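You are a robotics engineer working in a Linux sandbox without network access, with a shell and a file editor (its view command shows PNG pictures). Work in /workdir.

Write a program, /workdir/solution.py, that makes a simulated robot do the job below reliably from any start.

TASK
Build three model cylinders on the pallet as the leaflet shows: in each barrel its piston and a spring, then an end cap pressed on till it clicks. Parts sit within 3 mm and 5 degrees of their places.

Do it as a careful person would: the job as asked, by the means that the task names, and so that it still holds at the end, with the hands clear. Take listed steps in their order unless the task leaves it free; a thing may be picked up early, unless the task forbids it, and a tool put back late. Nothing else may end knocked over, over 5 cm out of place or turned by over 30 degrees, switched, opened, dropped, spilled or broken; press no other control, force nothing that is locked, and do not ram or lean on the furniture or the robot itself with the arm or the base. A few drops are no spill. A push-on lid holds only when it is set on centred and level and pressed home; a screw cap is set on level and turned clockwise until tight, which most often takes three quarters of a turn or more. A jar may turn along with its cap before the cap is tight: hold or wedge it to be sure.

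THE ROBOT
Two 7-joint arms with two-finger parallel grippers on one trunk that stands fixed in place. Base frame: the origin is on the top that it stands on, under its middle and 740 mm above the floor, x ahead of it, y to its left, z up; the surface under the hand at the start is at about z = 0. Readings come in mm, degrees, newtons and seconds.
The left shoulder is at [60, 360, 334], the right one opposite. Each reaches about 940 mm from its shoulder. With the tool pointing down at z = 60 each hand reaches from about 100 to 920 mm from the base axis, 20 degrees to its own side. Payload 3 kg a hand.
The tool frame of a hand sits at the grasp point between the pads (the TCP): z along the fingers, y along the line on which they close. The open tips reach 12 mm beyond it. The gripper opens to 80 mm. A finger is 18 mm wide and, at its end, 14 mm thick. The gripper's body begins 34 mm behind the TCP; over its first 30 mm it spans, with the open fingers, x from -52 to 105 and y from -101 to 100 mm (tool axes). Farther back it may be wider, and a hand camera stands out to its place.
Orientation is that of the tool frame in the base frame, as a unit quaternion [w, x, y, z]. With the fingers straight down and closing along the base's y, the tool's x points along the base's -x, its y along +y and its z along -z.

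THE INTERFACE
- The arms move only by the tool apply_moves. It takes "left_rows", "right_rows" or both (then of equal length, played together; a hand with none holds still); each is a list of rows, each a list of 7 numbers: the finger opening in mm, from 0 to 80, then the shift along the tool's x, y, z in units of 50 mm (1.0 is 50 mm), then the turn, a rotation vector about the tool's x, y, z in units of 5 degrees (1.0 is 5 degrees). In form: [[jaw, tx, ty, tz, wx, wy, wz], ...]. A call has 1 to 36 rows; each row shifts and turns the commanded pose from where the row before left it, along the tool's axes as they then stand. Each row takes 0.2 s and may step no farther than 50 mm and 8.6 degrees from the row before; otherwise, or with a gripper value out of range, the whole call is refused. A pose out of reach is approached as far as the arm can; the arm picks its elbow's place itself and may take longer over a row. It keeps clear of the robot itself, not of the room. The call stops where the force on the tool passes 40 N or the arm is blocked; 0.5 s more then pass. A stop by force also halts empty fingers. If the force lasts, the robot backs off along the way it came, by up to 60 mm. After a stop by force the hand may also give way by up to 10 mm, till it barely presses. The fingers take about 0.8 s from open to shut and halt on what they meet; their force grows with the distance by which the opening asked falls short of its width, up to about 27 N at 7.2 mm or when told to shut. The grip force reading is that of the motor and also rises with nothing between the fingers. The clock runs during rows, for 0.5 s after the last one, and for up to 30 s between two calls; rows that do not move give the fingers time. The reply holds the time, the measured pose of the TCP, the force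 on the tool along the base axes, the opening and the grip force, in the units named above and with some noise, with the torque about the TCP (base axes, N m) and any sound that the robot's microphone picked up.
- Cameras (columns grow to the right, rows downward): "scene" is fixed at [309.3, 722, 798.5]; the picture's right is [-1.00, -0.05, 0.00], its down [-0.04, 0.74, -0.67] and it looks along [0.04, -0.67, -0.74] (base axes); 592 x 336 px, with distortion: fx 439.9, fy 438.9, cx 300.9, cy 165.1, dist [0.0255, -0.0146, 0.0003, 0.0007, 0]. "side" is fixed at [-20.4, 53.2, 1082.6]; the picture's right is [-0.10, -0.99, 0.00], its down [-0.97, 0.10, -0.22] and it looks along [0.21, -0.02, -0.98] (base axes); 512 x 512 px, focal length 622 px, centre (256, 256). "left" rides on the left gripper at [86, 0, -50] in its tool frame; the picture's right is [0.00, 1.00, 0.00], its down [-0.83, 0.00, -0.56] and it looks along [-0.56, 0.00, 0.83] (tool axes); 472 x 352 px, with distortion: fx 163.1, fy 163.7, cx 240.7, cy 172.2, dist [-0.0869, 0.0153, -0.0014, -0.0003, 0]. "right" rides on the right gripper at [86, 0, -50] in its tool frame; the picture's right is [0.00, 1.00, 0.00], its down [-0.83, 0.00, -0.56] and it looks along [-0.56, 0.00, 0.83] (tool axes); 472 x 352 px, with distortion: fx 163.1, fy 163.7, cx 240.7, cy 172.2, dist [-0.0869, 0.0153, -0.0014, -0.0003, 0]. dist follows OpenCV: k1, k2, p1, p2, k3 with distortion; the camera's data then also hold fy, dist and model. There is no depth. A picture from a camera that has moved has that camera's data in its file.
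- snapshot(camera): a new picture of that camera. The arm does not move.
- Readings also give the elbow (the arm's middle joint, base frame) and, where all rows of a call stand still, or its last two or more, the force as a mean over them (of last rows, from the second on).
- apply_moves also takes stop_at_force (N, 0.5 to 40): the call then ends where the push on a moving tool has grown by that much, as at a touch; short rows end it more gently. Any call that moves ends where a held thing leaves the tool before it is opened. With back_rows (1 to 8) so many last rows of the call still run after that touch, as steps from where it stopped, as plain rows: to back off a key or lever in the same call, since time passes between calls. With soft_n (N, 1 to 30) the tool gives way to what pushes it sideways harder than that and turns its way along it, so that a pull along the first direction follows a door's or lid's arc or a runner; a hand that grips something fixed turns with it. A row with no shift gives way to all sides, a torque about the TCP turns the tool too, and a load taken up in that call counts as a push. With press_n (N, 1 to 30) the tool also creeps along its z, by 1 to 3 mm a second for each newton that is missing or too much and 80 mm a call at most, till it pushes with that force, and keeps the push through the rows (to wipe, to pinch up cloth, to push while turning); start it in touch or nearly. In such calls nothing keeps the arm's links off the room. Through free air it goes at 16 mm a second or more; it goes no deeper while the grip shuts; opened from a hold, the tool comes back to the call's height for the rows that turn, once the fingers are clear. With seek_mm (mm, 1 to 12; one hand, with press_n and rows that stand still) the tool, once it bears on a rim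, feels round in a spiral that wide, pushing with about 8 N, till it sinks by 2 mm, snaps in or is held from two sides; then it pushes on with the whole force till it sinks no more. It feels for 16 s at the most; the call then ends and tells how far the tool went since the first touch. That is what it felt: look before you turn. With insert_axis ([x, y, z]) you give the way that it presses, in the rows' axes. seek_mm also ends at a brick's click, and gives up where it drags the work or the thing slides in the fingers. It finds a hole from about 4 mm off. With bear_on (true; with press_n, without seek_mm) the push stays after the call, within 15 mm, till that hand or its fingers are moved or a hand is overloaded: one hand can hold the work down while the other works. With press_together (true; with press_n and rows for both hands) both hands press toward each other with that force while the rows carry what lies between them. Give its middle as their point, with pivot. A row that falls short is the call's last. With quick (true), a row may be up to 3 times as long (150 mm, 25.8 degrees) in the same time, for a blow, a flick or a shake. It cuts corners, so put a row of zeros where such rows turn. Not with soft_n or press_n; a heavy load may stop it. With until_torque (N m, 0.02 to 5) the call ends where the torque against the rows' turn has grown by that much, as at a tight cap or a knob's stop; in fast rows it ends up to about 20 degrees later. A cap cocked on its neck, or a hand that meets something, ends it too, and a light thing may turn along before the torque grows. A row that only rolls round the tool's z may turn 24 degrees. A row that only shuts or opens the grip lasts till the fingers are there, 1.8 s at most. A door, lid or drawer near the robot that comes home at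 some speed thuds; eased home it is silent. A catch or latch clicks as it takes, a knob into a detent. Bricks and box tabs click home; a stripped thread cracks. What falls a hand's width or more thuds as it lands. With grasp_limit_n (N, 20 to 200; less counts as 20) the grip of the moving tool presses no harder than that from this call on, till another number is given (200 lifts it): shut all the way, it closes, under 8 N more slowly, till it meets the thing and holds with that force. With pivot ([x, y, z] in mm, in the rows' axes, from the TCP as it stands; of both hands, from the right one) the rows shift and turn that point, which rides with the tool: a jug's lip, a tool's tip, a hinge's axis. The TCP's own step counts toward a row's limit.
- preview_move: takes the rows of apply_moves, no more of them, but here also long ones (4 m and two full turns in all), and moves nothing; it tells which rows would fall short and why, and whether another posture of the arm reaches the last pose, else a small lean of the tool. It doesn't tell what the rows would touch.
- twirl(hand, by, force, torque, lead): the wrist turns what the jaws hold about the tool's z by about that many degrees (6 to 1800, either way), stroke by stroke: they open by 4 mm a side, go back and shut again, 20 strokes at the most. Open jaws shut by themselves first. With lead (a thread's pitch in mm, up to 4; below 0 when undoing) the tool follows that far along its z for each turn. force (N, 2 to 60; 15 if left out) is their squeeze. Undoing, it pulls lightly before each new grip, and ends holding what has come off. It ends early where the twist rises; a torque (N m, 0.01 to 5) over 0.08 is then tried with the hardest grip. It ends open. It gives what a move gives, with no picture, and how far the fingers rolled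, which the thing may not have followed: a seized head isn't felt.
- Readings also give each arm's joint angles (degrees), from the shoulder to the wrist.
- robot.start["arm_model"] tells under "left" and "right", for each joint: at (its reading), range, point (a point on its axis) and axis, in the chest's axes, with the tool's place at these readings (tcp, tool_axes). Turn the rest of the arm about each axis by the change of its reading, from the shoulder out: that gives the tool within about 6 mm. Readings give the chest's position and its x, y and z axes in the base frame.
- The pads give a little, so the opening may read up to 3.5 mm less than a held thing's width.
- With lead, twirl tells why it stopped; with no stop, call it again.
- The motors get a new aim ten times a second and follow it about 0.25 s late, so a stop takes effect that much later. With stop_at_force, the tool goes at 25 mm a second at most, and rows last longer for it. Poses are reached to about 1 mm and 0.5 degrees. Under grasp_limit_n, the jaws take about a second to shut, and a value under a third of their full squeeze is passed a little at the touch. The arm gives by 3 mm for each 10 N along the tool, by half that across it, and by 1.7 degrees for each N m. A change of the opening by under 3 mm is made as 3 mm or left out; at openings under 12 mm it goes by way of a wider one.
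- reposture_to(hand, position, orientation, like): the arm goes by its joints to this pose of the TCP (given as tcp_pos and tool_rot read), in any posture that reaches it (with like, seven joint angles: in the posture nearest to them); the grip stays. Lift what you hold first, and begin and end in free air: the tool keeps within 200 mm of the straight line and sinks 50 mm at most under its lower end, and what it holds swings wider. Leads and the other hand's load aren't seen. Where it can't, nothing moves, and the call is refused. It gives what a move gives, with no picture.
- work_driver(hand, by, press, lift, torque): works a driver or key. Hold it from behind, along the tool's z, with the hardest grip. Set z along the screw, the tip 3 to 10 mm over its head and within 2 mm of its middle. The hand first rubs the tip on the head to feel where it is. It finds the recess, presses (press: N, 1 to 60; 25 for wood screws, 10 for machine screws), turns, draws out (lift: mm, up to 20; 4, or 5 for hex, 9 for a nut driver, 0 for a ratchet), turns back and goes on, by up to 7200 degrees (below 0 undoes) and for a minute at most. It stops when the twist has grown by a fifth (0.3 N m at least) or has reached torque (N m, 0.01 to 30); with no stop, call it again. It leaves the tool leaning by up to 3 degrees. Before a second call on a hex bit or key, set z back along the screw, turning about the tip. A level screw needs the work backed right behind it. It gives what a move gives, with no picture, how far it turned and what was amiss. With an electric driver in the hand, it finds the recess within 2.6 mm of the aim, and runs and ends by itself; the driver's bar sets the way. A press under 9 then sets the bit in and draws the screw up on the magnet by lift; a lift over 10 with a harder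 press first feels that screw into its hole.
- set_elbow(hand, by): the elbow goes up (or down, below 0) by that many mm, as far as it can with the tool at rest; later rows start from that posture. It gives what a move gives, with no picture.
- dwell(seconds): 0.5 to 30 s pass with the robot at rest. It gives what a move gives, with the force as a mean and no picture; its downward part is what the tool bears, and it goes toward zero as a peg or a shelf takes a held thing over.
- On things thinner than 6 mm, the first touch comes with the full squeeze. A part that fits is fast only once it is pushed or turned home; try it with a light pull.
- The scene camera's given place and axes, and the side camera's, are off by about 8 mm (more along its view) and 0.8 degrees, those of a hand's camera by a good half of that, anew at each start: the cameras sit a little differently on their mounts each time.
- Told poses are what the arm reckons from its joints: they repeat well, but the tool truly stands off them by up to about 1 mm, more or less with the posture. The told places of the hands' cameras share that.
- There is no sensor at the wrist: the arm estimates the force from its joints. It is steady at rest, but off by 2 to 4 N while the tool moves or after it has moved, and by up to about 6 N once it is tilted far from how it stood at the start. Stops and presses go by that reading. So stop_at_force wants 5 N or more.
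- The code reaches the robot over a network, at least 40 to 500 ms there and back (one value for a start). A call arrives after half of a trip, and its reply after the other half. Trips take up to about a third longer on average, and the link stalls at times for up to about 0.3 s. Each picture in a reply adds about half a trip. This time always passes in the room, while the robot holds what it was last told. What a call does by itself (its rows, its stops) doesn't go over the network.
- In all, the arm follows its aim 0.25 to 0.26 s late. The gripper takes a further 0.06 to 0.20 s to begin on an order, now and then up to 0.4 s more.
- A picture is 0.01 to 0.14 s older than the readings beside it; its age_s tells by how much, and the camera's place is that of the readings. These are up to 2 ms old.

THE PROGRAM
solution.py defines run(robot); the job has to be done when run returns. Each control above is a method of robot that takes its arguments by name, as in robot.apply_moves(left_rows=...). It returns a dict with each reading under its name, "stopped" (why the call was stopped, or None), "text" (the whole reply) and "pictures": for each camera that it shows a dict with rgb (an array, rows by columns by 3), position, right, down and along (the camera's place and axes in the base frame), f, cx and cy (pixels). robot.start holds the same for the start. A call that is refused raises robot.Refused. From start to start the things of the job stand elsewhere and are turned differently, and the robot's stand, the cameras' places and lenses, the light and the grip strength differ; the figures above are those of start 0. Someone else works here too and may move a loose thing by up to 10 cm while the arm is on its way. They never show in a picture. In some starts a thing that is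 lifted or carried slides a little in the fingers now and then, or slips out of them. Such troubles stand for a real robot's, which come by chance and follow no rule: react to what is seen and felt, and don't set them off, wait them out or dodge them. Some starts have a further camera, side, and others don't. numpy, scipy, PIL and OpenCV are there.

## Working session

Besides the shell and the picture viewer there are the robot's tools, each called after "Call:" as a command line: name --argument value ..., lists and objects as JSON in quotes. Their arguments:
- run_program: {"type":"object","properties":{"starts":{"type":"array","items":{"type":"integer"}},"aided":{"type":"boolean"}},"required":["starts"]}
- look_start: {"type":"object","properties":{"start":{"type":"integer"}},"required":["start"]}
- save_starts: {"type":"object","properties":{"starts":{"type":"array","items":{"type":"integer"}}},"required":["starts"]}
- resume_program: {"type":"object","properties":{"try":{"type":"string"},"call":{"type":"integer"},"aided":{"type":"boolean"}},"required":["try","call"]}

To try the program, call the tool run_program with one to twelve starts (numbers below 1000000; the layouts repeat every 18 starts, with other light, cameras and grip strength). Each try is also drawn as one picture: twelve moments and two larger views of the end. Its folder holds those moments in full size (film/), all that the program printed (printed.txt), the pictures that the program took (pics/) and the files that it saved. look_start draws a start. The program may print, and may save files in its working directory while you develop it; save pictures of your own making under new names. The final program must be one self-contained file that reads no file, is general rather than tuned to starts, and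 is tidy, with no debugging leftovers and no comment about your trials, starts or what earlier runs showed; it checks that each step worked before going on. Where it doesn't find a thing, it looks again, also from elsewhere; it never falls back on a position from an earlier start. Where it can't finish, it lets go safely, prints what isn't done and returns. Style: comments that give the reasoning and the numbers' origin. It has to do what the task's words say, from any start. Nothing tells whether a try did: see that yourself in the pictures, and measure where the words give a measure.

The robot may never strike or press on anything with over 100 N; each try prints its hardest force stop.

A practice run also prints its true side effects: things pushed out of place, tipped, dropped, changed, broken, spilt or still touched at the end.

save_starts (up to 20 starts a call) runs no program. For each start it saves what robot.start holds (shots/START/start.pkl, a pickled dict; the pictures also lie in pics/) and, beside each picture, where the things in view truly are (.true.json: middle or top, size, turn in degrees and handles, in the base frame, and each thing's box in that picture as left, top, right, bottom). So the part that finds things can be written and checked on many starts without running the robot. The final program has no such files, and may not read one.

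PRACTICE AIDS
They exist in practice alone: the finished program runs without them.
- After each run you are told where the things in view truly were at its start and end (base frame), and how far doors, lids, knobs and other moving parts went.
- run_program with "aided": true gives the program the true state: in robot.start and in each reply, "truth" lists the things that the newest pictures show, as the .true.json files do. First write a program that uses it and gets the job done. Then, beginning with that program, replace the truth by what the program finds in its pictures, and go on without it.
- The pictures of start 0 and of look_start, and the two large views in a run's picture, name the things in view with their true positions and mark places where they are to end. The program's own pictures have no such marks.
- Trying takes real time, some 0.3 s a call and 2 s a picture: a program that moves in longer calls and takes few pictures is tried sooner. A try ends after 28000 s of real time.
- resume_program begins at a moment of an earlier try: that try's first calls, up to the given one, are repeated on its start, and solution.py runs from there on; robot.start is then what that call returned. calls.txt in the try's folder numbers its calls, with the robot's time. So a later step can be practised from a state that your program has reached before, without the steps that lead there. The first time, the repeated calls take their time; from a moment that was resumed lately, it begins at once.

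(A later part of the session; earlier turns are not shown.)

```bash
cd /workdir && cat src/40_room.py src/45_pilot.py
```

```text
# --------------------------------------------------------------------------
# Keeping clear of things
# --------------------------------------------------------------------------

CLEAR = 4.0         # least room between the hand and anything else
ROOMY = 15.0        # more room than this is no better


def hand_boxes(jaw):
    """Boxes (low corner, high corner) in the tool frame that hold the hand.

    The documented span, x -52 to 105 and y +-101, is filled only by a narrow
    plug and the camera; the body between them is 66 mm thick, and 50 mm at
    its ends. The fingers bend outward above their pads.
    """
    half = jaw / 2
    boxes = [((-33, -69, -130), (33, 69, -34)),         # body
             ((-25, -102, -130), (25, 102, -34)),
             ((-52, -18, -130), (0, 18, -45)),          # plug
             ((0, -22, -110), (88, 22, -40)),           # camera
             ((0, -22, -110), (106, 22, -56)),
             ((0, -22, -110), (118, 22, -68)),
             ((-50, -50, -260), (50, 50, -100))]        # wrist
    for inner, outer, width, back, front in ((half, half + 14, 9, -7, 12),
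                                             (half, half + 27, 11, -34, -7)):
        boxes += [((-width, inner, back), (width, outer, front)),
                  ((-width, -outer, back), (width, -inner, front))]
    return np.array(boxes, float)


SEEN_BOXES = [0, 1, 7, 8, 9, 10]    # those that the hand's camera sees


def hand_depth(pitch):
    """How far the hand's lowest corner is under the TCP."""
    down = np.array([-np.sin(np.radians(pitch)), 0, np.cos(np.radians(pitch))])
    return (hand_boxes(0) * down).max(1).sum(1).max()


def balls(points, radius):
    return np.c_[points, np.full(len(points), float(radius))]


def lattice(corner, *sides, spacing):
    """Points that fill the parallelogram or box spanned by `sides`."""
    shares = [np.linspace(0, 1, int(np.linalg.norm(side) / spacing) + 2)
              for side in sides]
    return np.array(corner) + np.array(list(product(*shares))) @ np.array(sides)


def pallet_balls(pallet):
    """The block's top, and the flat plate, 100 x 200 mm, that it is bolted to."""
    x, y = PALLET_HALF - 3
    top = lattice((-x, -y, PALLET_TOP - 3), (2 * x, 0, 0), (0, 2 * y, 0), spacing=7)
    plate = lattice((-48, -98, PLATE_TOP - 4), (96, 0, 0), (0, 196, 0), spacing=7)
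    return balls(pallet.place(np.vstack([top, plate])), 4)


def leaflet_balls(leaflet):
    """Its two slopes, with 4 mm to spare for the doubt about where it stands."""
    width = np.array([0, 2 * LEAFLET_HALF, 0])
    inset = np.array([5, -LEAFLET_HALF, 0])
    front = lattice(inset, width, LEAFLET_RIDGE, spacing=12)
    rear = lattice(LEAFLET_REAR - width / 2, width, LEAFLET_RIDGE - LEAFLET_REAR,
                   spacing=12)
    return balls(leaflet.place(np.vstack([front, rear])), 9)


def robot_balls(arms):
    """The arms' feet and the post between them, grown by the berth that the
    robot keeps from itself, so that few plans fail its own check."""
    found = [(0, 0, 0, 62), (30, 0, 98, 52), (55, 0, 98, 48), (0, 0, 60, 52)]
    found += [(0, 0, z, 60) for z in range(100, 400, 30)]
    for arm in arms:
        x, y, _ = arm.shoulder
        found += [(x, y, z, 96) for z in (0, 20)]
        found += [(x, y, z, 84) for z in range(50, 400, 25)]
    return np.array(found, float)


def clearance(pose, jaw, obstacles, held=None):
    """The room between the hand, with what it holds, and the obstacles (balls).

    The table is allowed as near as 2 mm, which grasps of low parts need.
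    """
    if pose.pos[2] - hand_depth(pose.pitch) < 2:
        return 0.0
    boxes = hand_boxes(jaw)
    if held is not None:
        hull = held.hull()
        boxes = np.vstack([boxes, [[hull.min(0), hull.max(0)]]])
    middle, half = boxes.mean(1), (boxes[:, 1] - boxes[:, 0]) / 2
    local = (obstacles[:, :3] - pose.pos) @ pose.rot
    spare = obstacles[:, 3:] + ROOMY
    near = ((local > boxes[:, 0].min(0) - spare)
            & (local < boxes[:, 1].max(0) + spare)).all(1)
    gaps = np.maximum(np.abs(local[near, None] - middle) - half, 0)
    gaps = np.linalg.norm(gaps, axis=2) - obstacles[near, 3:]
    return gaps.min(initial=ROOMY)


class Room:
    """What stands on the table, and how an arm gets past it."""

    def __init__(self, arms):
        self.robot = robot_balls(arms)
        self.pallet = self.leaflet = None
        self.fixtures = np.zeros((0, 4))
        self.loose = []
        self.sites = [Site(*entry) for entry in PLAN]

    def furnish(self, pallet, leaflet):
        self.pallet, self.leaflet = pallet, leaflet
        self.fixtures = np.vstack([pallet_balls(pallet), leaflet_balls(leaflet)])

    def built(self):
        return [part for site in self.sites for part in site.parts]

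    def missing(self, loose):
        """The kinds of the kit that are neither built in nor among these parts."""
        return KIT - Counter(part.kind for part in loose + self.built())

    def is_table(self, point):
        """Whether the place under the point is free of fixtures and the robot's feet."""
        taken = np.vstack([self.fixtures, self.robot - [0, 0, 0, 25]])
        gaps = np.linalg.norm(taken[:, :3] - flat(point) - 8 * UP, axis=1) - taken[:, 3]
        return gaps.min() > 3

    def obstacles(self, but=()):
        hulls = [balls(part.hull(), 1.5) for part in self.loose + self.built()
                 if part not in but]
        return np.vstack([self.robot, self.fixtures, *hulls])

    def strain(self, arm, pose):
        """The arm's strain at the pose; infinite if its wrist would hit something."""
        found = arm.posture(pose)
        if found is None:
            return np.inf
        angles, points = found
        elbow, wrist, flange = points[3], points[5], points[6]
        # The links near the wrist are up to 130 mm thick.
        for point in (wrist, (wrist + flange) / 2, wrist + (elbow - wrist) / 3):
            gaps = np.linalg.norm(self.fixtures[:, :3] - point, axis=1)
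            if min(point[2], gaps.min(initial=np.inf)) < 85:
                return np.inf
        return arm.strain(angles)

    def is_free(self, arm, path):
        """Whether the hand has room all along. It may start with less, if
        that doesn't shrink on the first leg."""
        obstacles = self.obstacles()
        at_start = clearance(path[0], arm.jaw, obstacles, arm.held)
        return all(clearance(pose, arm.jaw, obstacles, arm.held) >= least
                   for leg, least in ((path[:2], min(CLEAR, max(at_start - 1, 0.5))),
                                      (path[1:], CLEAR))
                   for pose in subdivided(leg, 15, 8))

    def routes(self, arm, goal):
        """Free paths to the goal: straight, or up, round the shoulder and down.

        Going round the shoulder keeps the joints between their values at the
        two ends. The lowest height carries a piston 10 mm over the cylinders,
        the highest over the leaflet. An end that lies between the robot's
        feet is left or entered from the front.
        """
        start = arm.pose
        near = np.linalg.norm(start.pos - goal.pos) < 130 and abs(start.yaw - goal.yaw) < 30
        if near and min(start.pos[2], goal.pos[2]) > 55 and self.is_free(arm, [start, goal]):
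            yield [goal]
        for height, fronts in product((150, 200, 260, 330), ((0, 0), (110, 0), (0, 110))):
            up, down = (self.risen(pose, height) for pose in (start, goal))
            out, back = (pose.shifted([front, 0, 0]) for pose, front in zip((up, down), fronts))
            arc = []
            for share in np.linspace(0, 1, 5):
                pose = out.toward(back, share)
                radius, azimuth = (
                    measure(out.pos) * (1 - share) + measure(back.pos) * share
                    for measure in (arm.radius, arm.azimuth))
                pos = flat(arm.shoulder) + turn_by(UP * azimuth) @ [radius, 0, pose.pos[2]]
                arc.append(pose._replace(pos=pos))
            path = [up, *arc, down, goal]
            if (self.is_free(arm, [start, *path])
                    and max(self.strain(arm, pose) for pose in arc[1:]) < 1.2):
                yield path

    @staticmethod
    def risen(pose, height):
        """The pose, drawn back along the fingers to at least that height."""
        rise = max(0.0, height - pose.pos[2])
        back = min(rise / np.cos(np.radians(pose.pitch)), 80)
        return pose.backed(back).at_height(pose.pos[2] + rise)


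class Pilot:
    """Brings the hands from place to place. Only one arm is out at a time."""

    def __init__(self, arms, room):
        self.arms, self.room = arms, room

    @staticmethod
    def ready_pose(arm):
        """High over the arm's own side, well above the leaflet."""
        return Pose(flat(arm.shoulder) + [380, 0, 370], 0.0, 0.0)

    def way(self, arm, goal, *onward):
        """A free path to the goal and on that the robot's own check passes, or None."""
        paths = ([*path, *onward] for path in islice(self.room.routes(arm, goal), 5))
        return next(filter(arm.allows, paths), None)

    def travel(self, arm, goal, *onward):
        """Go to the goal and on through further poses; False if there is no way."""
        path = self.way(arm, goal, *onward)
        if path:
            arm.follow(path)
        return bool(path)

    def reach(self, arm, goal, *onward):
        if not self.travel(arm, goal, *onward):
            raise Hindered

    def overhead(self, arm, point, pose, heights):
        """Bring the camera straight above the point, else the hand near `pose`.

        From above, a wrong idea of heights doesn't shift what is measured.
        At a negative pitch the camera would not see straight down.
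        """
        for height in heights:
            above = aimed(flat(point), pose.yaw, max(pose.pitch, 0)).at_height(height)
            if self.room.strain(arm, above) < 1 and self.travel(arm, above):
                return
        self.reach(arm, pose.backed(70))

    def withdraw(self, arm):
        """Bring the hand to its ready pose, from wherever it is.

        Close to the robot's own feet the way up may be barred till the hand
        has moved a little aside.
        """
        ready = self.ready_pose(arm)
        for aside in ((0, 0, 0), (0, 0, 60), (60, 0, 20), (0, 60, 20), (0, -60, 20)):
            nudge = [arm.pose, arm.pose.shifted(aside)]
            with suppress(Hindered):
                if any(aside) and self.room.is_free(arm, nudge) and arm.allows(nudge):
                    arm.follow(nudge)
                if self.travel(arm, ready):
                    return
        arm.reposture(ready)

    def recover(self):
        """After a mishap, draw the hand back the way it came and start afresh."""
        for arm in self.arms:
            if not arm.parked:
                with suppress(Hindered):
                    arm.follow([self.room.risen(arm.pose, 150)], step=20)
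                self.withdraw(arm)

    def park(self, arm):
        """Stand the arm up over its own foot, out of the other's way."""
        if not arm.parked:
            self.withdraw(arm)
            high = flat(arm.shoulder) + [230, 50 * arm.side, 720]
            arm.follow([Pose(high, 12.0 * arm.side, -30.0)], step=48)
            arm.parked = True

    def use(self, arm):
        for other in self.arms:
            if other is not arm:
                self.park(other)
        if arm.parked:
            arm.follow([self.ready_pose(arm)], step=48)

    def in_turn(self):
        """Bring out each arm in turn, beginning with the one that is out."""
        for arm in sorted(self.arms, key=lambda arm: arm.parked):
            self.use(arm)
            yield arm

    def pictures(self, arm, poses):
        return [arm.look() for pose in poses if self.travel(arm, pose)]


# --------------------------------------------------------------------------
# Choosing how to take and to put
# --------------------------------------------------------------------------

Grasp = namedtuple("Grasp", "arm part pose")

# Fingers straight down are best; the other groups are tried in turn. Near an
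# arm's foot or the leaflet only a pitched hand fits. Beyond -29 and 53
# degrees the camera or the plug would meet the table.
PITCHES = ((0, 8, -8, 15, -15), (22, -22, 29, -29), (36, 42), (48, 53))
# A fallen part is taken at one end of that range and stood up at the other.
# Failing that, it is first laid down in a better place.
UPRIGHTING = ((53, 48, -29), (42, -22), (0, 15, -15, 30))


def opening(shape):
    """The jaws' width on the way to a part: 7 mm to spare on each side."""
    return shape.width + 14


def letting_go(shape):
    return shape.width + 10


def grasp_pose(part, yaw, pitch):
    """The pose for taking the part."""
    # The pallet's height is known less well than the table's.
    tips = part.lowest + (2.5 if part.lowest < 5 else 5.5)
    if part.lying:
        # Past the middle, the fingers clear a piston's disc.
        point = part.foot + part.axis * part.height * 0.55
        height = max(point[2], tips + tip_depth(pitch))
    else:
        point = part.middle
        height = max(part.lowest + part.shape.grip - 12, tips) + tip_depth(pitch)
    # A pitched finger's lowest corner lies ahead of the TCP, so the TCP keeps
    # back to bring that corner to the point.
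    back = 11 * np.sin(np.radians(pitch)) ** 2 * np.sign(pitch)
    return Pose(flat(point) + turn_by(UP * yaw) @ [back, 0, height], yaw, pitch)


def grasp_yaws(part, pitch):
    """A pitched hand points at a lying part's foot, so that tilting back raises its top."""
    if not part.lying:
        return range(0, 360, 10)
    return bearing(part.axis) + np.array([0, 180] if abs(pitch) < 20 else [180 * (pitch < 0)])


class Planner:
    """Finds poses that the hand fits into and the arm takes with ease."""

    def __init__(self, arms, room):
        self.arms, self.room = arms, room
        self.failed = []        # (arm, pose)

    def failures(self, arm, pose):
        return sum(other is arm and np.linalg.norm(pose.pos - bad.pos) < 25
                   and abs(pose.yaw - bad.yaw) < 25 and abs(pose.pitch - bad.pitch) < 10
                   for other, bad in self.failed)

    def options(self, arm, poses, jaw, obstacles, held=None):
        """(cost, pose) for the best few of the poses, cheapest first."""
        rated = []
        for pose in poses:
            room = min(clearance(pose.backed(by), jaw, obstacles, held) for by in (0, 25, 70))
            failures = self.failures(arm, pose)
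            if room >= CLEAR and failures < 3:
                twist = abs(pose.yaw - arm.azimuth(pose.pos) * 0.7)
                rated.append(((ROOMY - room) / 8 + twist / 150 + failures, pose))
        strained = ((cost, max(self.room.strain(arm, pose.backed(by)) for by in (0, 70)), pose)
                    for cost, pose in sorted(rated, key=first))
        easy = ((cost + strain, pose) for cost, strain, pose in strained if strain < 1)
        return sorted(islice(easy, 6), key=first)

    def grasps(self, parts, arms, pitches):
        """The ways to take one of the parts, best first."""
        found = []
        for part, arm, pitch in product(parts, arms, pitches):
            if arm.radius(part.foot) < 900:
                poses = [grasp_pose(part, yaw, pitch) for turn in grasp_yaws(part, pitch)
                         for yaw in arm.windings(turn, part.foot)]
                # A part that lies on the pallet is in the way, so it goes first.
                effort = (arm.radius(part.foot) / 600 + 0.3 * arm.parked
                          + pitches.index(pitch) / 8 - 2 * (part.lowest > 5))
                found += [(cost + effort, Grasp(arm, part, pose)) for cost, pose in self.options(
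                    arm, poses, opening(part.shape), self.room.obstacles(but=[part]))]
        return [grasp for _, grasp in sorted(found, key=first)]

    def grasp_groups(self, site):
        """Groups of grasps for what the site wants; the later ones need more steps."""
        parts = [part for part in self.room.loose if part.kind == site.wanted]
        standing = [part for part in parts if part.standing]
        fallen = [part for part in parts if not part.standing]
        builders = self.builders(site)
        for pitches in UPRIGHTING:
            yield self.grasps(fallen, self.arms, pitches)
        yield self.grasps(standing, builders, (0,))
        yield self.grasps(standing, builders, PITCHES[0][1:])
        for pitches in PITCHES:
            yield self.grasps(standing, self.arms, pitches)

    def insertions(self, arm, site, pitch):
        """The hand's poses at the end of putting in what the site wants, best first."""
        part = site.seated(arm.pallet)
        # A spring is let go above its seat, when the tips are at the barrel's rim.
        tips = max(part.foot[2] + part.shape.grip - 12, RIM + 1 if site.parts else 0)
        pos = flat(part.foot) + UP * (tips + tip_depth(pitch))
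        poses = [Pose(pos, yaw, pitch) for turn in range(0, 360, 15)
                 for yaw in arm.windings(turn + arm.pallet.yaw, pos)]
        obstacles = self.room.obstacles(but=site.parts)
        return [pose for _, pose in self.options(arm, poses, letting_go(part.shape), obstacles)]

    def builders(self, site):
        return [arm for arm in self.arms if self.insertions(arm, site, 0.0)]

    @staticmethod
    def resting_pitches(arm):
        """Pitches for setting the held part down, best first.

        Let go within 25 degrees of upright, any part settles on its foot. If
        the hand can't tilt that far, it had better lie squarely than topple.
        """
        def cost(pitch):
            part = arm.held.moved(Pose(None, 0, pitch).rot, 0)
            tilt = abs(wrapped(pitch - arm.upright_pitch))
            fall = max(0, hand_depth(pitch) + 2.5 + part.lowest)
            return min(tilt, 25 + abs(tilt - 90), 40 + abs(tilt - 180)) + 3 * fall

        return sorted([np.clip(arm.upright_pitch, -42, 60), *range(-42, 61, 6)], key=cost)

    def free_spots(self, arm, takers):
        """Open places on the table that one of the takers reaches well, nearest first.

        They keep away from the arms' feet, and from where the part came from.
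        """
        obstacles = self.room.obstacles()
        spots = lattice((140, -500, 0), (400, 0, 0), (0, 1000, 0), spacing=35)
        spots = [spot for spot in spots
                 if min(other.radius(spot) for other in self.arms) > 300
                 and any(370 < taker.radius(spot) < 780 for taker in takers)
                 and np.linalg.norm(spot - flat(arm.pos)) > 80
                 and (np.linalg.norm(obstacles[:, :2] - spot[:2], axis=1)
                      - obstacles[:, 3]).min() > 55]
        return sorted(spots, key=lambda spot: np.linalg.norm(spot - flat(arm.pos)))

    def set_downs(self, arm, site):
        """(pose, Part as it will rest) for places from where the part can go on."""
        held, obstacles = arm.held, self.room.obstacles()
        builders = self.builders(site) or self.arms
        for pitch in self.resting_pitches(arm)[:4]:
            upright = abs(pitch - arm.upright_pitch) < 45
            takers, pitches = (builders, (0,)) if upright else (self.arms, UPRIGHTING[0])
            for spot in self.free_spots(arm, takers)[:30]:
                poses = []
                for turn in range(0, 360, 20):
                    part = held.moved(Pose(None, turn, pitch).rot, 0)
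                    pos = spot - flat(part.middle) + UP * max(-part.lowest, hand_depth(pitch) + 2.5)
                    poses += [Pose(pos, yaw, pitch) for yaw in arm.windings(turn, spot)]
                for _, pose in self.options(arm, poses, letting_go(held.shape), obstacles, held)[:2]:
                    axis = max([UP, *fallen_axes(held.shape)],
                               key=lambda axis: axis @ pose.rot @ held.axis)
                    resting = Part(held.kind, spot, axis).resting_at(spot)
                    if self.grasps([resting], takers, pitches):
                        yield pose, resting
```

```bash
cd /workdir && cat src/50_job.py src/90_log.py
```

```text
# --------------------------------------------------------------------------
# The job
# --------------------------------------------------------------------------

# Places of the camera for a look over one arm's half of the table: x, y to
# the arm's side, and yaw to that side. The overview is taken from 360 mm,
# which keeps the fingers above the leaflet while its place is unknown.
OVERVIEW = ((385, 380, 0), (330, 190, -15), (330, 10, -20))
SWEEP = ((385, 420, 0), (290, 440, 15), (260, 520, 65), (260, 230, -30), (385, 220, 0),
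         (385, 20, -10), (220, 50, -25), (230, 60, -80))
SECOND_SWEEP = ((430, 560, 20), (200, 560, 50), (330, 330, 0), (440, 290, -20),
                (300, 130, -10), (230, 200, -90), (170, 0, -45))
# Views of the pallet: yaw, pitch, and the camera's way back from and over its top.
PALLET_VIEWS = ((0, 0, 60, 150), (-60, 0, 50, 130), (-35, 28, 15, 160), (0, 30, 10, 170),
                (60, 0, 50, 130), (35, -10, 60, 130), (0, 0, 40, 110))

# Parts go in if they are within 1.5 mm. After a miss, the places round about
# are tried, first toward and away from the camera, where sight is least sure.
PECKS = ((0, 0), (1.5, 0), (-1.5, 0), (0, 1.5), (0, -1.5), (3, 0), (-3, 0))

# A part takes 2 steps, or 4 if it has to be set down between, and 4 more for
# each fall.
STEPS_PER_PART = 24


def sweep_poses(arm, places, height):
    return [aimed((x, y * arm.side, height), yaw * arm.side, 15) for x, y, yaw in places]


def pallet_poses(arm, pallet, higher):
    top = pallet.origin + (PALLET_TOP + higher) * UP
    poses = []
    for yaw, pitch, back, height in PALLET_VIEWS:
        yaw = yaw * arm.side + arm.azimuth(top) * 0.7
        poses.append(aimed(top + turn_by(UP * yaw) @ [-back, 0, height], yaw, pitch))
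    return poses


class Job:

    def __init__(self, robot):
        self.robot = robot
        self.arms = [Arm(robot, "left"), Arm(robot, "right")]
        self.room = Room(self.arms)
        self.pilot = Pilot(self.arms, self.room)
        self.planner = Planner(self.arms, self.room)
        self.aim = None             # (arm, pose) of the step under way
        self.unfound = Counter()    # what the last search didn't find
        self.searches = 0           # since the last part went in

    # ---- looking

    def survey(self):
        """Find the pallet and the leaflet, learn how the cameras sit, find the parts."""
        for arm in self.arms:
            arm.follow([self.room.risen(arm.pose, 370)])
        views = []
        for places in (OVERVIEW, SWEEP, SECOND_SWEEP):
            for arm in self.pilot.in_turn():
                views += self.pilot.pictures(arm, sweep_poses(arm, places, 360))
            pallet, leaflet = find_pallet(views), find_leaflet(views)
            if pallet and leaflet:
                break
        else:
            raise Trouble("the pallet or the leaflet is not to be found")
        self.room.furnish(pallet, leaflet)
        for arm in self.pilot.in_turn():
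            self.calibrate(arm, pallet)
        middle = np.mean([arm.pallet.origin for arm in self.arms], axis=0)
        self.room.furnish(Frame(middle, self.arms[0].pallet.yaw), find_leaflet(views) or leaflet)
        self.search()

    def calibrate(self, arm, pallet):
        """Picture the pallet from several sides, till the pictures agree."""
        for higher in (0, 20, 40):
            views = self.pilot.pictures(arm, pallet_poses(arm, pallet, higher))
            if len(views) >= 4:
                lens_fix, seen, share = fit_camera(views, pallet)
                # A good fit puts over nine tenths of the edges in place.
                if share > 0.75:
                    arm.lens_fix, arm.pallet = lens_fix, seen
                    return
        raise Trouble(f"the {arm.name} hand's camera doesn't make out the pallet")

    def search(self):
        """Find the loose parts anew; from more places if that didn't do at first."""
        views = []
        height = 290 - 25 * (self.searches % 3)
        for thorough in (False, True):
            for arm in self.pilot.in_turn():
                poses = sweep_poses(arm, SECOND_SWEEP if thorough else SWEEP, height)
                # A dropped part may stand on the pallet, so the hand keeps higher.
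                poses += pallet_poses(arm, self.room.pallet, 40)[1:5] * thorough
                views += self.pilot.pictures(arm, poses)
            self.room.loose = find_parts(views, self.room)
            self.unfound = self.room.missing(self.room.loose)
            if not self.unfound and self.searches == 0:
                break
        self.searches += 1

    # ---- taking

    def fetch(self, site):
        """Take a part of the kind that the site wants."""
        def is_known():
            return any(part.kind == site.wanted for part in self.room.loose)

        if self.room.missing(self.room.loose) - self.unfound or not is_known():
            self.search()
        if not is_known() and self.searches >= 3:
            raise Trouble("it is not to be found")
        for grasps in self.planner.grasp_groups(site):
            for arm in dict.fromkeys(grasp.arm for grasp in grasps):
                self.pilot.use(arm)
                arm.jaw = opening(SHAPE_OF[site.wanted])
                for _, part, pose in [grasp for grasp in grasps if grasp.arm is arm][:6]:
                    if self.pilot.way(arm, pose.backed(70), pose, self.room.risen(pose, 150)):
                        self.aim = arm, pose
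                        return self.pick(arm, part, pose)
                    self.planner.failed.append((arm, pose))
        return self.pilot.recover()

    def track(self, arm, part, views, within):
        """Look at the part again; False if it has moved too far for the plan to hold."""
        views.append(arm.look())
        seen = sight_part(views, part)
        if seen is None:
            self.room.loose.remove(part)
            return False
        steady = np.linalg.norm(seen.middle - part.middle) < within and seen.axis @ part.axis > 0.99
        part.foot, part.axis = seen.foot, seen.axis
        return steady

    def pick(self, arm, part, pose):
        """Take the part, looking at it from above, from close by and between the fingers."""
        def aim():
            return grasp_pose(part, pose.yaw, pose.pitch)

        views = []
        self.pilot.overhead(arm, part.middle, pose, (75, 110, 150, 190))
        if not self.track(arm, part, views, 4):
            return
        # The tips stop 8 mm over the part before they go round it.
        over = part.highest + 8 + tip_depth(pose.pitch) - pose.pos[2]
        over /= np.cos(np.radians(pose.pitch))
        self.pilot.reach(arm, aim().backed(70), aim().backed(over))
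        if self.track(arm, part, views, 2.5):
            arm.slide([aim().pos - arm.pos], 3, stop_at_force=TOUCH)
            if np.linalg.norm(aim().pos - arm.pos) > 3:
                raise Hindered
            if self.track(arm, part, views, 2.5):
                self.room.loose.remove(part)
                arm.open_to(0)
                if arm.grips(part.shape):
                    arm.take(part)
                else:
                    arm.open_to(opening(part.shape) + 4)
        arm.follow([arm.pose.backed(70)], step=25)

    # ---- putting

    def release(self, arm, shape):
        arm.held = None
        arm.open_to(letting_go(shape))
        arm.follow([arm.pose.backed(60)], step=20)

    def put_down(self, arm, site):
        """Set the held part down where it can be taken in a better way."""
        for pose, resting in islice(self.planner.set_downs(arm, site), 16):
            above = pose.shifted(40 * UP)
            if self.pilot.way(arm, above, pose, pose.backed(60), self.room.risen(pose, 150)):
                self.aim = arm, pose
                # The last 14 mm are felt, in case the part has slid down in the fingers.
                self.pilot.reach(arm, above, pose.shifted(14 * UP))
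                arm.slide([(pose.pos[2] - 1 - arm.pos[2]) * UP], 2, stop_at_force=TOUCH)
                self.room.loose.append(resting)
                return self.release(arm, resting.shape)
            self.planner.failed.append((arm, pose))
        raise Hindered

    def stance(self, arm, site, pitch):
        """A pose at the site that the hand has a way to, or None."""
        for pose in self.planner.insertions(arm, site, pitch):
            if self.pilot.way(arm, pose.at_height(150), pose):
                self.aim = arm, pose
                return pose
            self.planner.failed.append((arm, pose))
        return None

    def any_stance(self, site):
        for arm in self.pilot.in_turn():
            pose = self.stance(arm, site, 0.0)
            if pose:
                return arm, pose
        raise Hindered

    def sight_seat(self, arm, site, pose):
        """The wanted part where it belongs, as seen from above; None if the barrel is gone."""
        part = site.seated(arm.pallet)
        self.pilot.overhead(arm, part.foot, pose, (150, 190))
        view = arm.look()
        arm.held = sight_held(view, arm.held)
        if not site.parts:
            part.foot[:2] = sight_pocket(view, arm.pallet, site)[:2]
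            return part
        barrel = sight_part([view], site.parts[0])
        # A barrel has 1.3 mm of play in its pocket.
        if barrel is None or np.linalg.norm(flat(barrel.foot - part.foot)) > 4.5:
            site.parts.clear()
            return None
        part.foot[:2] = barrel.foot[:2]
        return part

    def insert(self, arm, site):
        """Put the held part in at the site; False if it is still in the hand."""
        if arm.held.kind != site.wanted or abs(arm.upright_pitch) > 16:
            return False
        pose = self.stance(arm, site, arm.upright_pitch)
        seated = pose and self.sight_seat(arm, site, pose)
        if not seated:
            return False
        entry = max([PALLET_TOP] + [part.highest for part in site.parts])

        def hovering(aside, gap):
            foot = flat(seated.foot) + turn_by(UP * pose.yaw) @ [*aside, entry + gap]
            return arm.placing(foot, pose.yaw, arm.upright_pitch)

        self.pilot.reach(arm, hovering((0, 0), 25), hovering((0, 0), 10))
        arm.heard_snap = False
        for aside in PECKS:
            arm.held = sight_held(arm.look(), arm.held)
            if abs(arm.upright_pitch - pose.pitch) > 12:
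                break
            if abs(arm.upright_pitch - arm.pose.pitch) > 2:
                arm.follow([hovering(aside, 10)], step=10)
            arm.line_up(hovering(aside, 6).pos)
            if self.lower(arm, seated, entry):
                site.parts.append(seated)
                self.release(arm, seated.shape)
                self.check(arm, site, pose)
                return True
            arm.slide([(hovering(aside, 10).pos[2] - arm.pos[2]) * UP], 8)
        self.planner.failed.append((arm, pose))
        return False

    @staticmethod
    def lower(arm, seated, entry):
        """Lower the held part toward its seat; False if it stops short."""
        goal = seated.foot[2] - 1
        if seated.shape is not BARREL:
            # The fingertips stay over the barrel's rim, and the part falls the rest.
            tips = arm.pos[2] - tip_depth(arm.pose.pitch)
            goal = max(goal, arm.carried().foot[2] - (tips - RIM - 1))
        for force in (TOUCH, FIRM):
            arm.slide([(goal - arm.carried().foot[2]) * UP], 2, stop_at_force=force)
            foot = arm.carried().foot[2]
            # A miss stops 6 mm short or more; a cap's catch holds it 1.5 mm up.
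            if foot - max(goal, seated.foot[2]) < (4.5 if seated.shape is CAP else 3):
                return True
            if foot > entry - 5:
                break
        return False

    def shows(self, arm, pose, part):
        self.pilot.overhead(arm, part.foot, pose, (115, 150))
        return shows_seated(arm.look(), part)

    def check(self, arm, site, pose):
        """The part that was felt to go in must be seen there, or found nowhere else."""
        if not self.shows(arm, pose, site.parts[-1]):
            part = site.parts.pop()
            self.search()
            if part.kind not in self.unfound:
                return
            site.parts.append(part)
        self.searches = 0

    def seek_dropped(self, site):
        """Search for a part that fell. If it's nowhere else, it may have fallen in."""
        self.pilot.recover()
        self.search()
        if site.wanted in self.unfound:
            arm, pose = self.any_stance(site)
            part = site.seated(arm.pallet)
            if self.shows(arm, pose, part):
                site.parts.append(part)

    def press_cap(self, site):
        """Grip the cap by its upper half, and press it till it clicks.

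        The fingertips then stand 5 mm over the barrel's rim, which leaves room
        for the cap's way home and for the pads' give.
        """
        arm, pose = self.any_stance(site)
        pose = Pose(flat(site.parts[-1].foot) + (RIM + 18) * UP, pose.yaw, 0.0)
        arm.jaw = letting_go(CAP)
        self.pilot.reach(arm, pose.shifted(30 * UP), pose)
        arm.line_up(pose.pos)
        arm.open_to(0)
        if not arm.grips(CAP):
            site.parts.pop()
            return self.release(arm, CAP)
        # Under load the arm also gives outward, by a quarter of its give along the tool.
        push = -UP - 0.25 * unit(flat(arm.pos - arm.shoulder))
        commanded = arm.pos
        # The catch takes about 15 N, which is 8 mm of command with the cap's own 2 mm.
        for depth in (10, 3, 3):
            pressed = arm.slide([push * depth], 2, stop_at_force=35)
            commanded = commanded + push * depth if pressed else arm.pos
            if not pressed or arm.heard_snap or arm.read("force")[2] > 32:
                break
        arm.slide([arm.pos - commanded], 2)
        site.clicked = arm.heard_snap
        if not site.clicked:
            self.planner.failed.append(self.aim)
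        return self.release(arm, CAP)

    # ---- one step, and all of them

    def advance(self, site):
        """Do the next thing that the site needs."""
        holder = next((arm for arm in self.arms if arm.held), None)
        try:
            if holder:
                if not self.insert(holder, site):
                    self.put_down(holder, site)
            elif len(site.parts) == len(site.kinds):
                self.press_cap(site)
            else:
                self.fetch(site)
        except Lost:
            self.seek_dropped(site)

    def attempt(self, step, *arguments):
        """Do a step. If a move fails, note the pose, get clear and return False."""
        self.aim = None
        try:
            step(*arguments)
            return True
        except (Hindered, self.robot.Refused):
            if self.aim:
                self.planner.failed.append(self.aim)
            with suppress(Hindered, Lost, self.robot.Refused):
                self.pilot.recover()
            return False

    def build(self):
        """Work layer by layer, as the leaflet's steps do."""
        if not any(self.attempt(self.survey) for _ in range(3)):
            raise Trouble("the arms can't get round the table")
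        waiting, steps = list(self.room.sites), Counter()
        while waiting:
            site = min(waiting, key=lambda site: site.layer)
            steps[site, site.layer] += 1
            try:
                if steps[site, site.layer] > STEPS_PER_PART:
                    raise Trouble("all tries failed")
                self.attempt(self.advance, site)
            except Trouble as trouble:
                print(f"Giving up on the {site.wanted} for the {site.kinds[0]}: {trouble}.")
                waiting.remove(site)
            if site.clicked:
                waiting.remove(site)

    def let_go(self, arm):
        """Set down what the hand still holds: on a free spot, else right below."""
        with suppress(Lost):
            if arm.held and not self.attempt(self.put_down, arm, self.room.sites[0]) and arm.held:
                arm.slide([-arm.carried().lowest * UP], 5, stop_at_force=TOUCH)
                self.attempt(self.release, arm, arm.held.shape)

    def finish(self):
        for arm in self.arms:
            self.let_go(arm)
        for arm in self.arms:
            self.attempt(self.pilot.park, arm)
        for site in self.room.sites:
            if not site.clicked:
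                print(f"Not done: the cylinder with the {site.kinds[0]},",
                      f"from its {site.wanted} on.")


def run(robot):
    job = Job(robot)
    try:
        job.build()
    except Trouble as trouble:
        print(f"Stopping: {trouble}.")
    job.finish()
# ---- practice only: logging
import pickle, sys, time, traceback
np.set_printoptions(suppress=True, precision=1, linewidth=200)
LOG = []; _F = []; NCALL = [0]; TRUTH = [None]
NAMES = {'red cylinder barrel': 'red barrel', 'black cylinder barrel': 'black barrel', 'silver cylinder barrel': 'silver barrel', 'brass rod piston': 'brass piston', 'nylon rod piston': 'nylon piston', 'return spring': 'spring', 'cylinder end cap': 'cap'}
def note(*a):
    if not _F: _F.append(open('log.txt', 'w'))
    print(f'[{NCALL[0]}]', *[round(float(x), 2) if isinstance(x, float) else x for x in a], file=_F[0], flush=True)
def nearest(part, truth):
    T = [t for t in truth or [] if NAMES.get(t['name']) == part.kind]
    if not T: return 'no truth'
    t = min(T, key=lambda t: np.linalg.norm(part.middle - t['centre']))
    return f"err {part.middle - t['centre']} tilt {t['tilt']}"
class Spy:
    def __init__(s, robot): s._r = robot; s.start = robot.start; s.Refused = robot.Refused; s.truth = robot.start.get('truth')
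    def __getattr__(s, name):
        f = getattr(s._r, name)
        def call(**kw):
            try: r = f(**kw)
            except s.Refused as e: note('EVENT refused', name, e); raise
            NCALL[0] += 1
            if name == 'snapshot': s.truth = TRUTH[0] = r.get('truth')
            if name == 'preview_move':
                if 'fall short' in r['text']: note('  preview', r['text'][:150])
            elif name != 'snapshot':
                h = kw.get('hand') or ('left' if 'left_rows' in kw else 'right')
                heard = [l for l in r['text'].split('\n') if l.startswith('heard')]
                note('  ', name[:5], h[0], len(kw.get(h + '_rows', [])), r[h + '_tcp_pos'], 'F', r[h + '_force'], 'w', r[h + '_grip_width'], 'q', [int(q) for q in r[h + '_joint angles']], 't', r['time'], (r['stopped'] or '')[:110], heard or '')
                if heard and 'snap' not in heard[0] or r['stopped'] and 'as much as was asked' not in r['stopped']: note('EVENT', (r['stopped'] or '')[:90], heard)
                if name == 'reposture_to': note('EVENT reposture')
            return r
        return call
_vinit = View.__init__
def vinit(v, picture, arm):
    _vinit(v, picture, arm); v.truth = arm.robot.truth
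    f = sys._getframe(2); tag = f.f_code.co_name
    if tag in ('pictures', '<listcomp>'): tag = f.f_back.f_code.co_name
    pic = dict(picture); pic['rgb'] = cv2.imencode('.png', np.ascontiguousarray(pic['rgb'][..., ::-1]))[1]
    held = arm.held and (arm.held.kind, arm.held.foot, arm.held.axis)
    part = f.f_locals.get('part'); site = f.f_locals.get('site')
    LOG.append(dict(tag=tag, call=NCALL[0], arm=arm.name, pic=pic, pos=arm.pos, rot=arm.rot, width=arm.read('grip_width'), truth=v.truth, held=held, fix=arm.lens_fix.copy(),
                    part=part and (part.kind, part.foot.copy(), part.axis.copy()), site=site and (site.offset, [(p.kind, p.foot.copy()) for p in site.parts])))
    v.index = len(LOG) - 1
    note('   look', v.index, tag)
View.__init__ = vinit
def wrap(owner, name, before=None, after=None):
    f = owner[name] if isinstance(owner, dict) else getattr(owner, name)
    static = not isinstance(owner, dict) and isinstance(owner.__dict__[name], staticmethod)
    def g(*a):
        if before: before(*a)
        r = f(*a)
        if after: after(r, *a)
        return r
    if isinstance(owner, dict): owner[name] = g
    else: setattr(owner, name, staticmethod(g) if static else g)
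G = globals()
def found(r, views, room):
    truth = [t for v in views for t in v.truth or []]
    errs = [(round(float(min([np.linalg.norm(p.middle - t['centre']) for t in truth if NAMES.get(t['name']) == p.kind], default=99)), 1), p.kind) for p in r]
    note('STEP found', len(r), 'views', views[0].index, views[-1].index, 'worst', sorted(errs)[-1:], 'missing', dict(room.missing(r)), 'strays', [(p.kind, p.middle, p.axis) for p in r if not p.standing or p.lowest > 5])
wrap(G, 'find_parts', after=found)
wrap(G, 'fit_camera', after=lambda r, v, p: note('STEP camera', len(v), r[0], r[1].origin, 'share', float(r[2])))
wrap(G, 'find_leaflet', after=lambda r, v: note('STEP leaflet', r and (r.origin, round(float(r.yaw), 1))))
wrap(G, 'sight_part', after=lambda r, v, p: note(*(('  sight', p.kind, r.foot, 'moved', r.foot - p.foot, nearest(r, v[-1].truth)) if r else ('EVENT unseen', p.kind, p.middle, nearest(p, v[-1].truth)))))
def held_after(r, v, h):
    note('EVENT slid' if abs(r.foot[2] - h.foot[2]) > 1 or r.axis @ h.axis < 0.999 else '  held', h.kind, r.foot - h.foot, r.axis, nearest(r.moved(v.tool_rot, v.tool_pos), v.truth))
wrap(G, 'sight_held', after=held_after)
_bs = best_shift; SCORE = [0]
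def best_shift(*a):
    r = _bs(*a); SCORE[0] = float(r[0]); return r
wrap(G, 'shows_seated', after=lambda r, v, p: note('STEP seated' if r else 'EVENT not seated', p.kind, SCORE[0], nearest(p, v.truth)))
wrap(Job, 'pick', before=lambda j, a, p, pose: note('STEP pick', p.kind, p.middle, p.axis if not p.standing else '', a.name, int(pose.yaw), pose.pitch))
wrap(Job, 'put_down', before=lambda j, a, s: note('STEP put_down', a.held.kind, float(a.upright_pitch)), after=lambda r, j, a, s: note('STEP put at', j.room.loose[-1].middle, j.room.loose[-1].axis, int(j.aim[1].yaw), float(j.aim[1].pitch)))
wrap(Job, 'lower', after=lambda r, a, s, e: note('  lowered' if r else 'EVENT missed', s.kind, a.carried().foot))
wrap(Job, 'press_cap', after=lambda r, j, s: note('STEP clicked' if s.clicked else 'EVENT no click'))
wrap(Job, 'seek_dropped', before=lambda j, s: note('EVENT lost', s.wanted))
def recover_note(p):
    if sys.exc_info()[0] not in (None, Lost): note('EVENT hindered', [f'{f.name}:{f.lineno}' for f in traceback.extract_tb(sys.exc_info()[2]) if f.name != 'g'])
    else: note('EVENT recover')
wrap(Pilot, 'recover', before=recover_note)
_run = run
def run(robot):
    t = time.time()
    try: _run(Spy(robot))
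    except Exception:
        note('EVENT crash', traceback.format_exc()); print(traceback.format_exc()[-600:])
    finally:
        pickle.dump(LOG, open('log.pkl', 'wb')); note('STEP real', time.time() - t, 'cpu', time.process_time())
```

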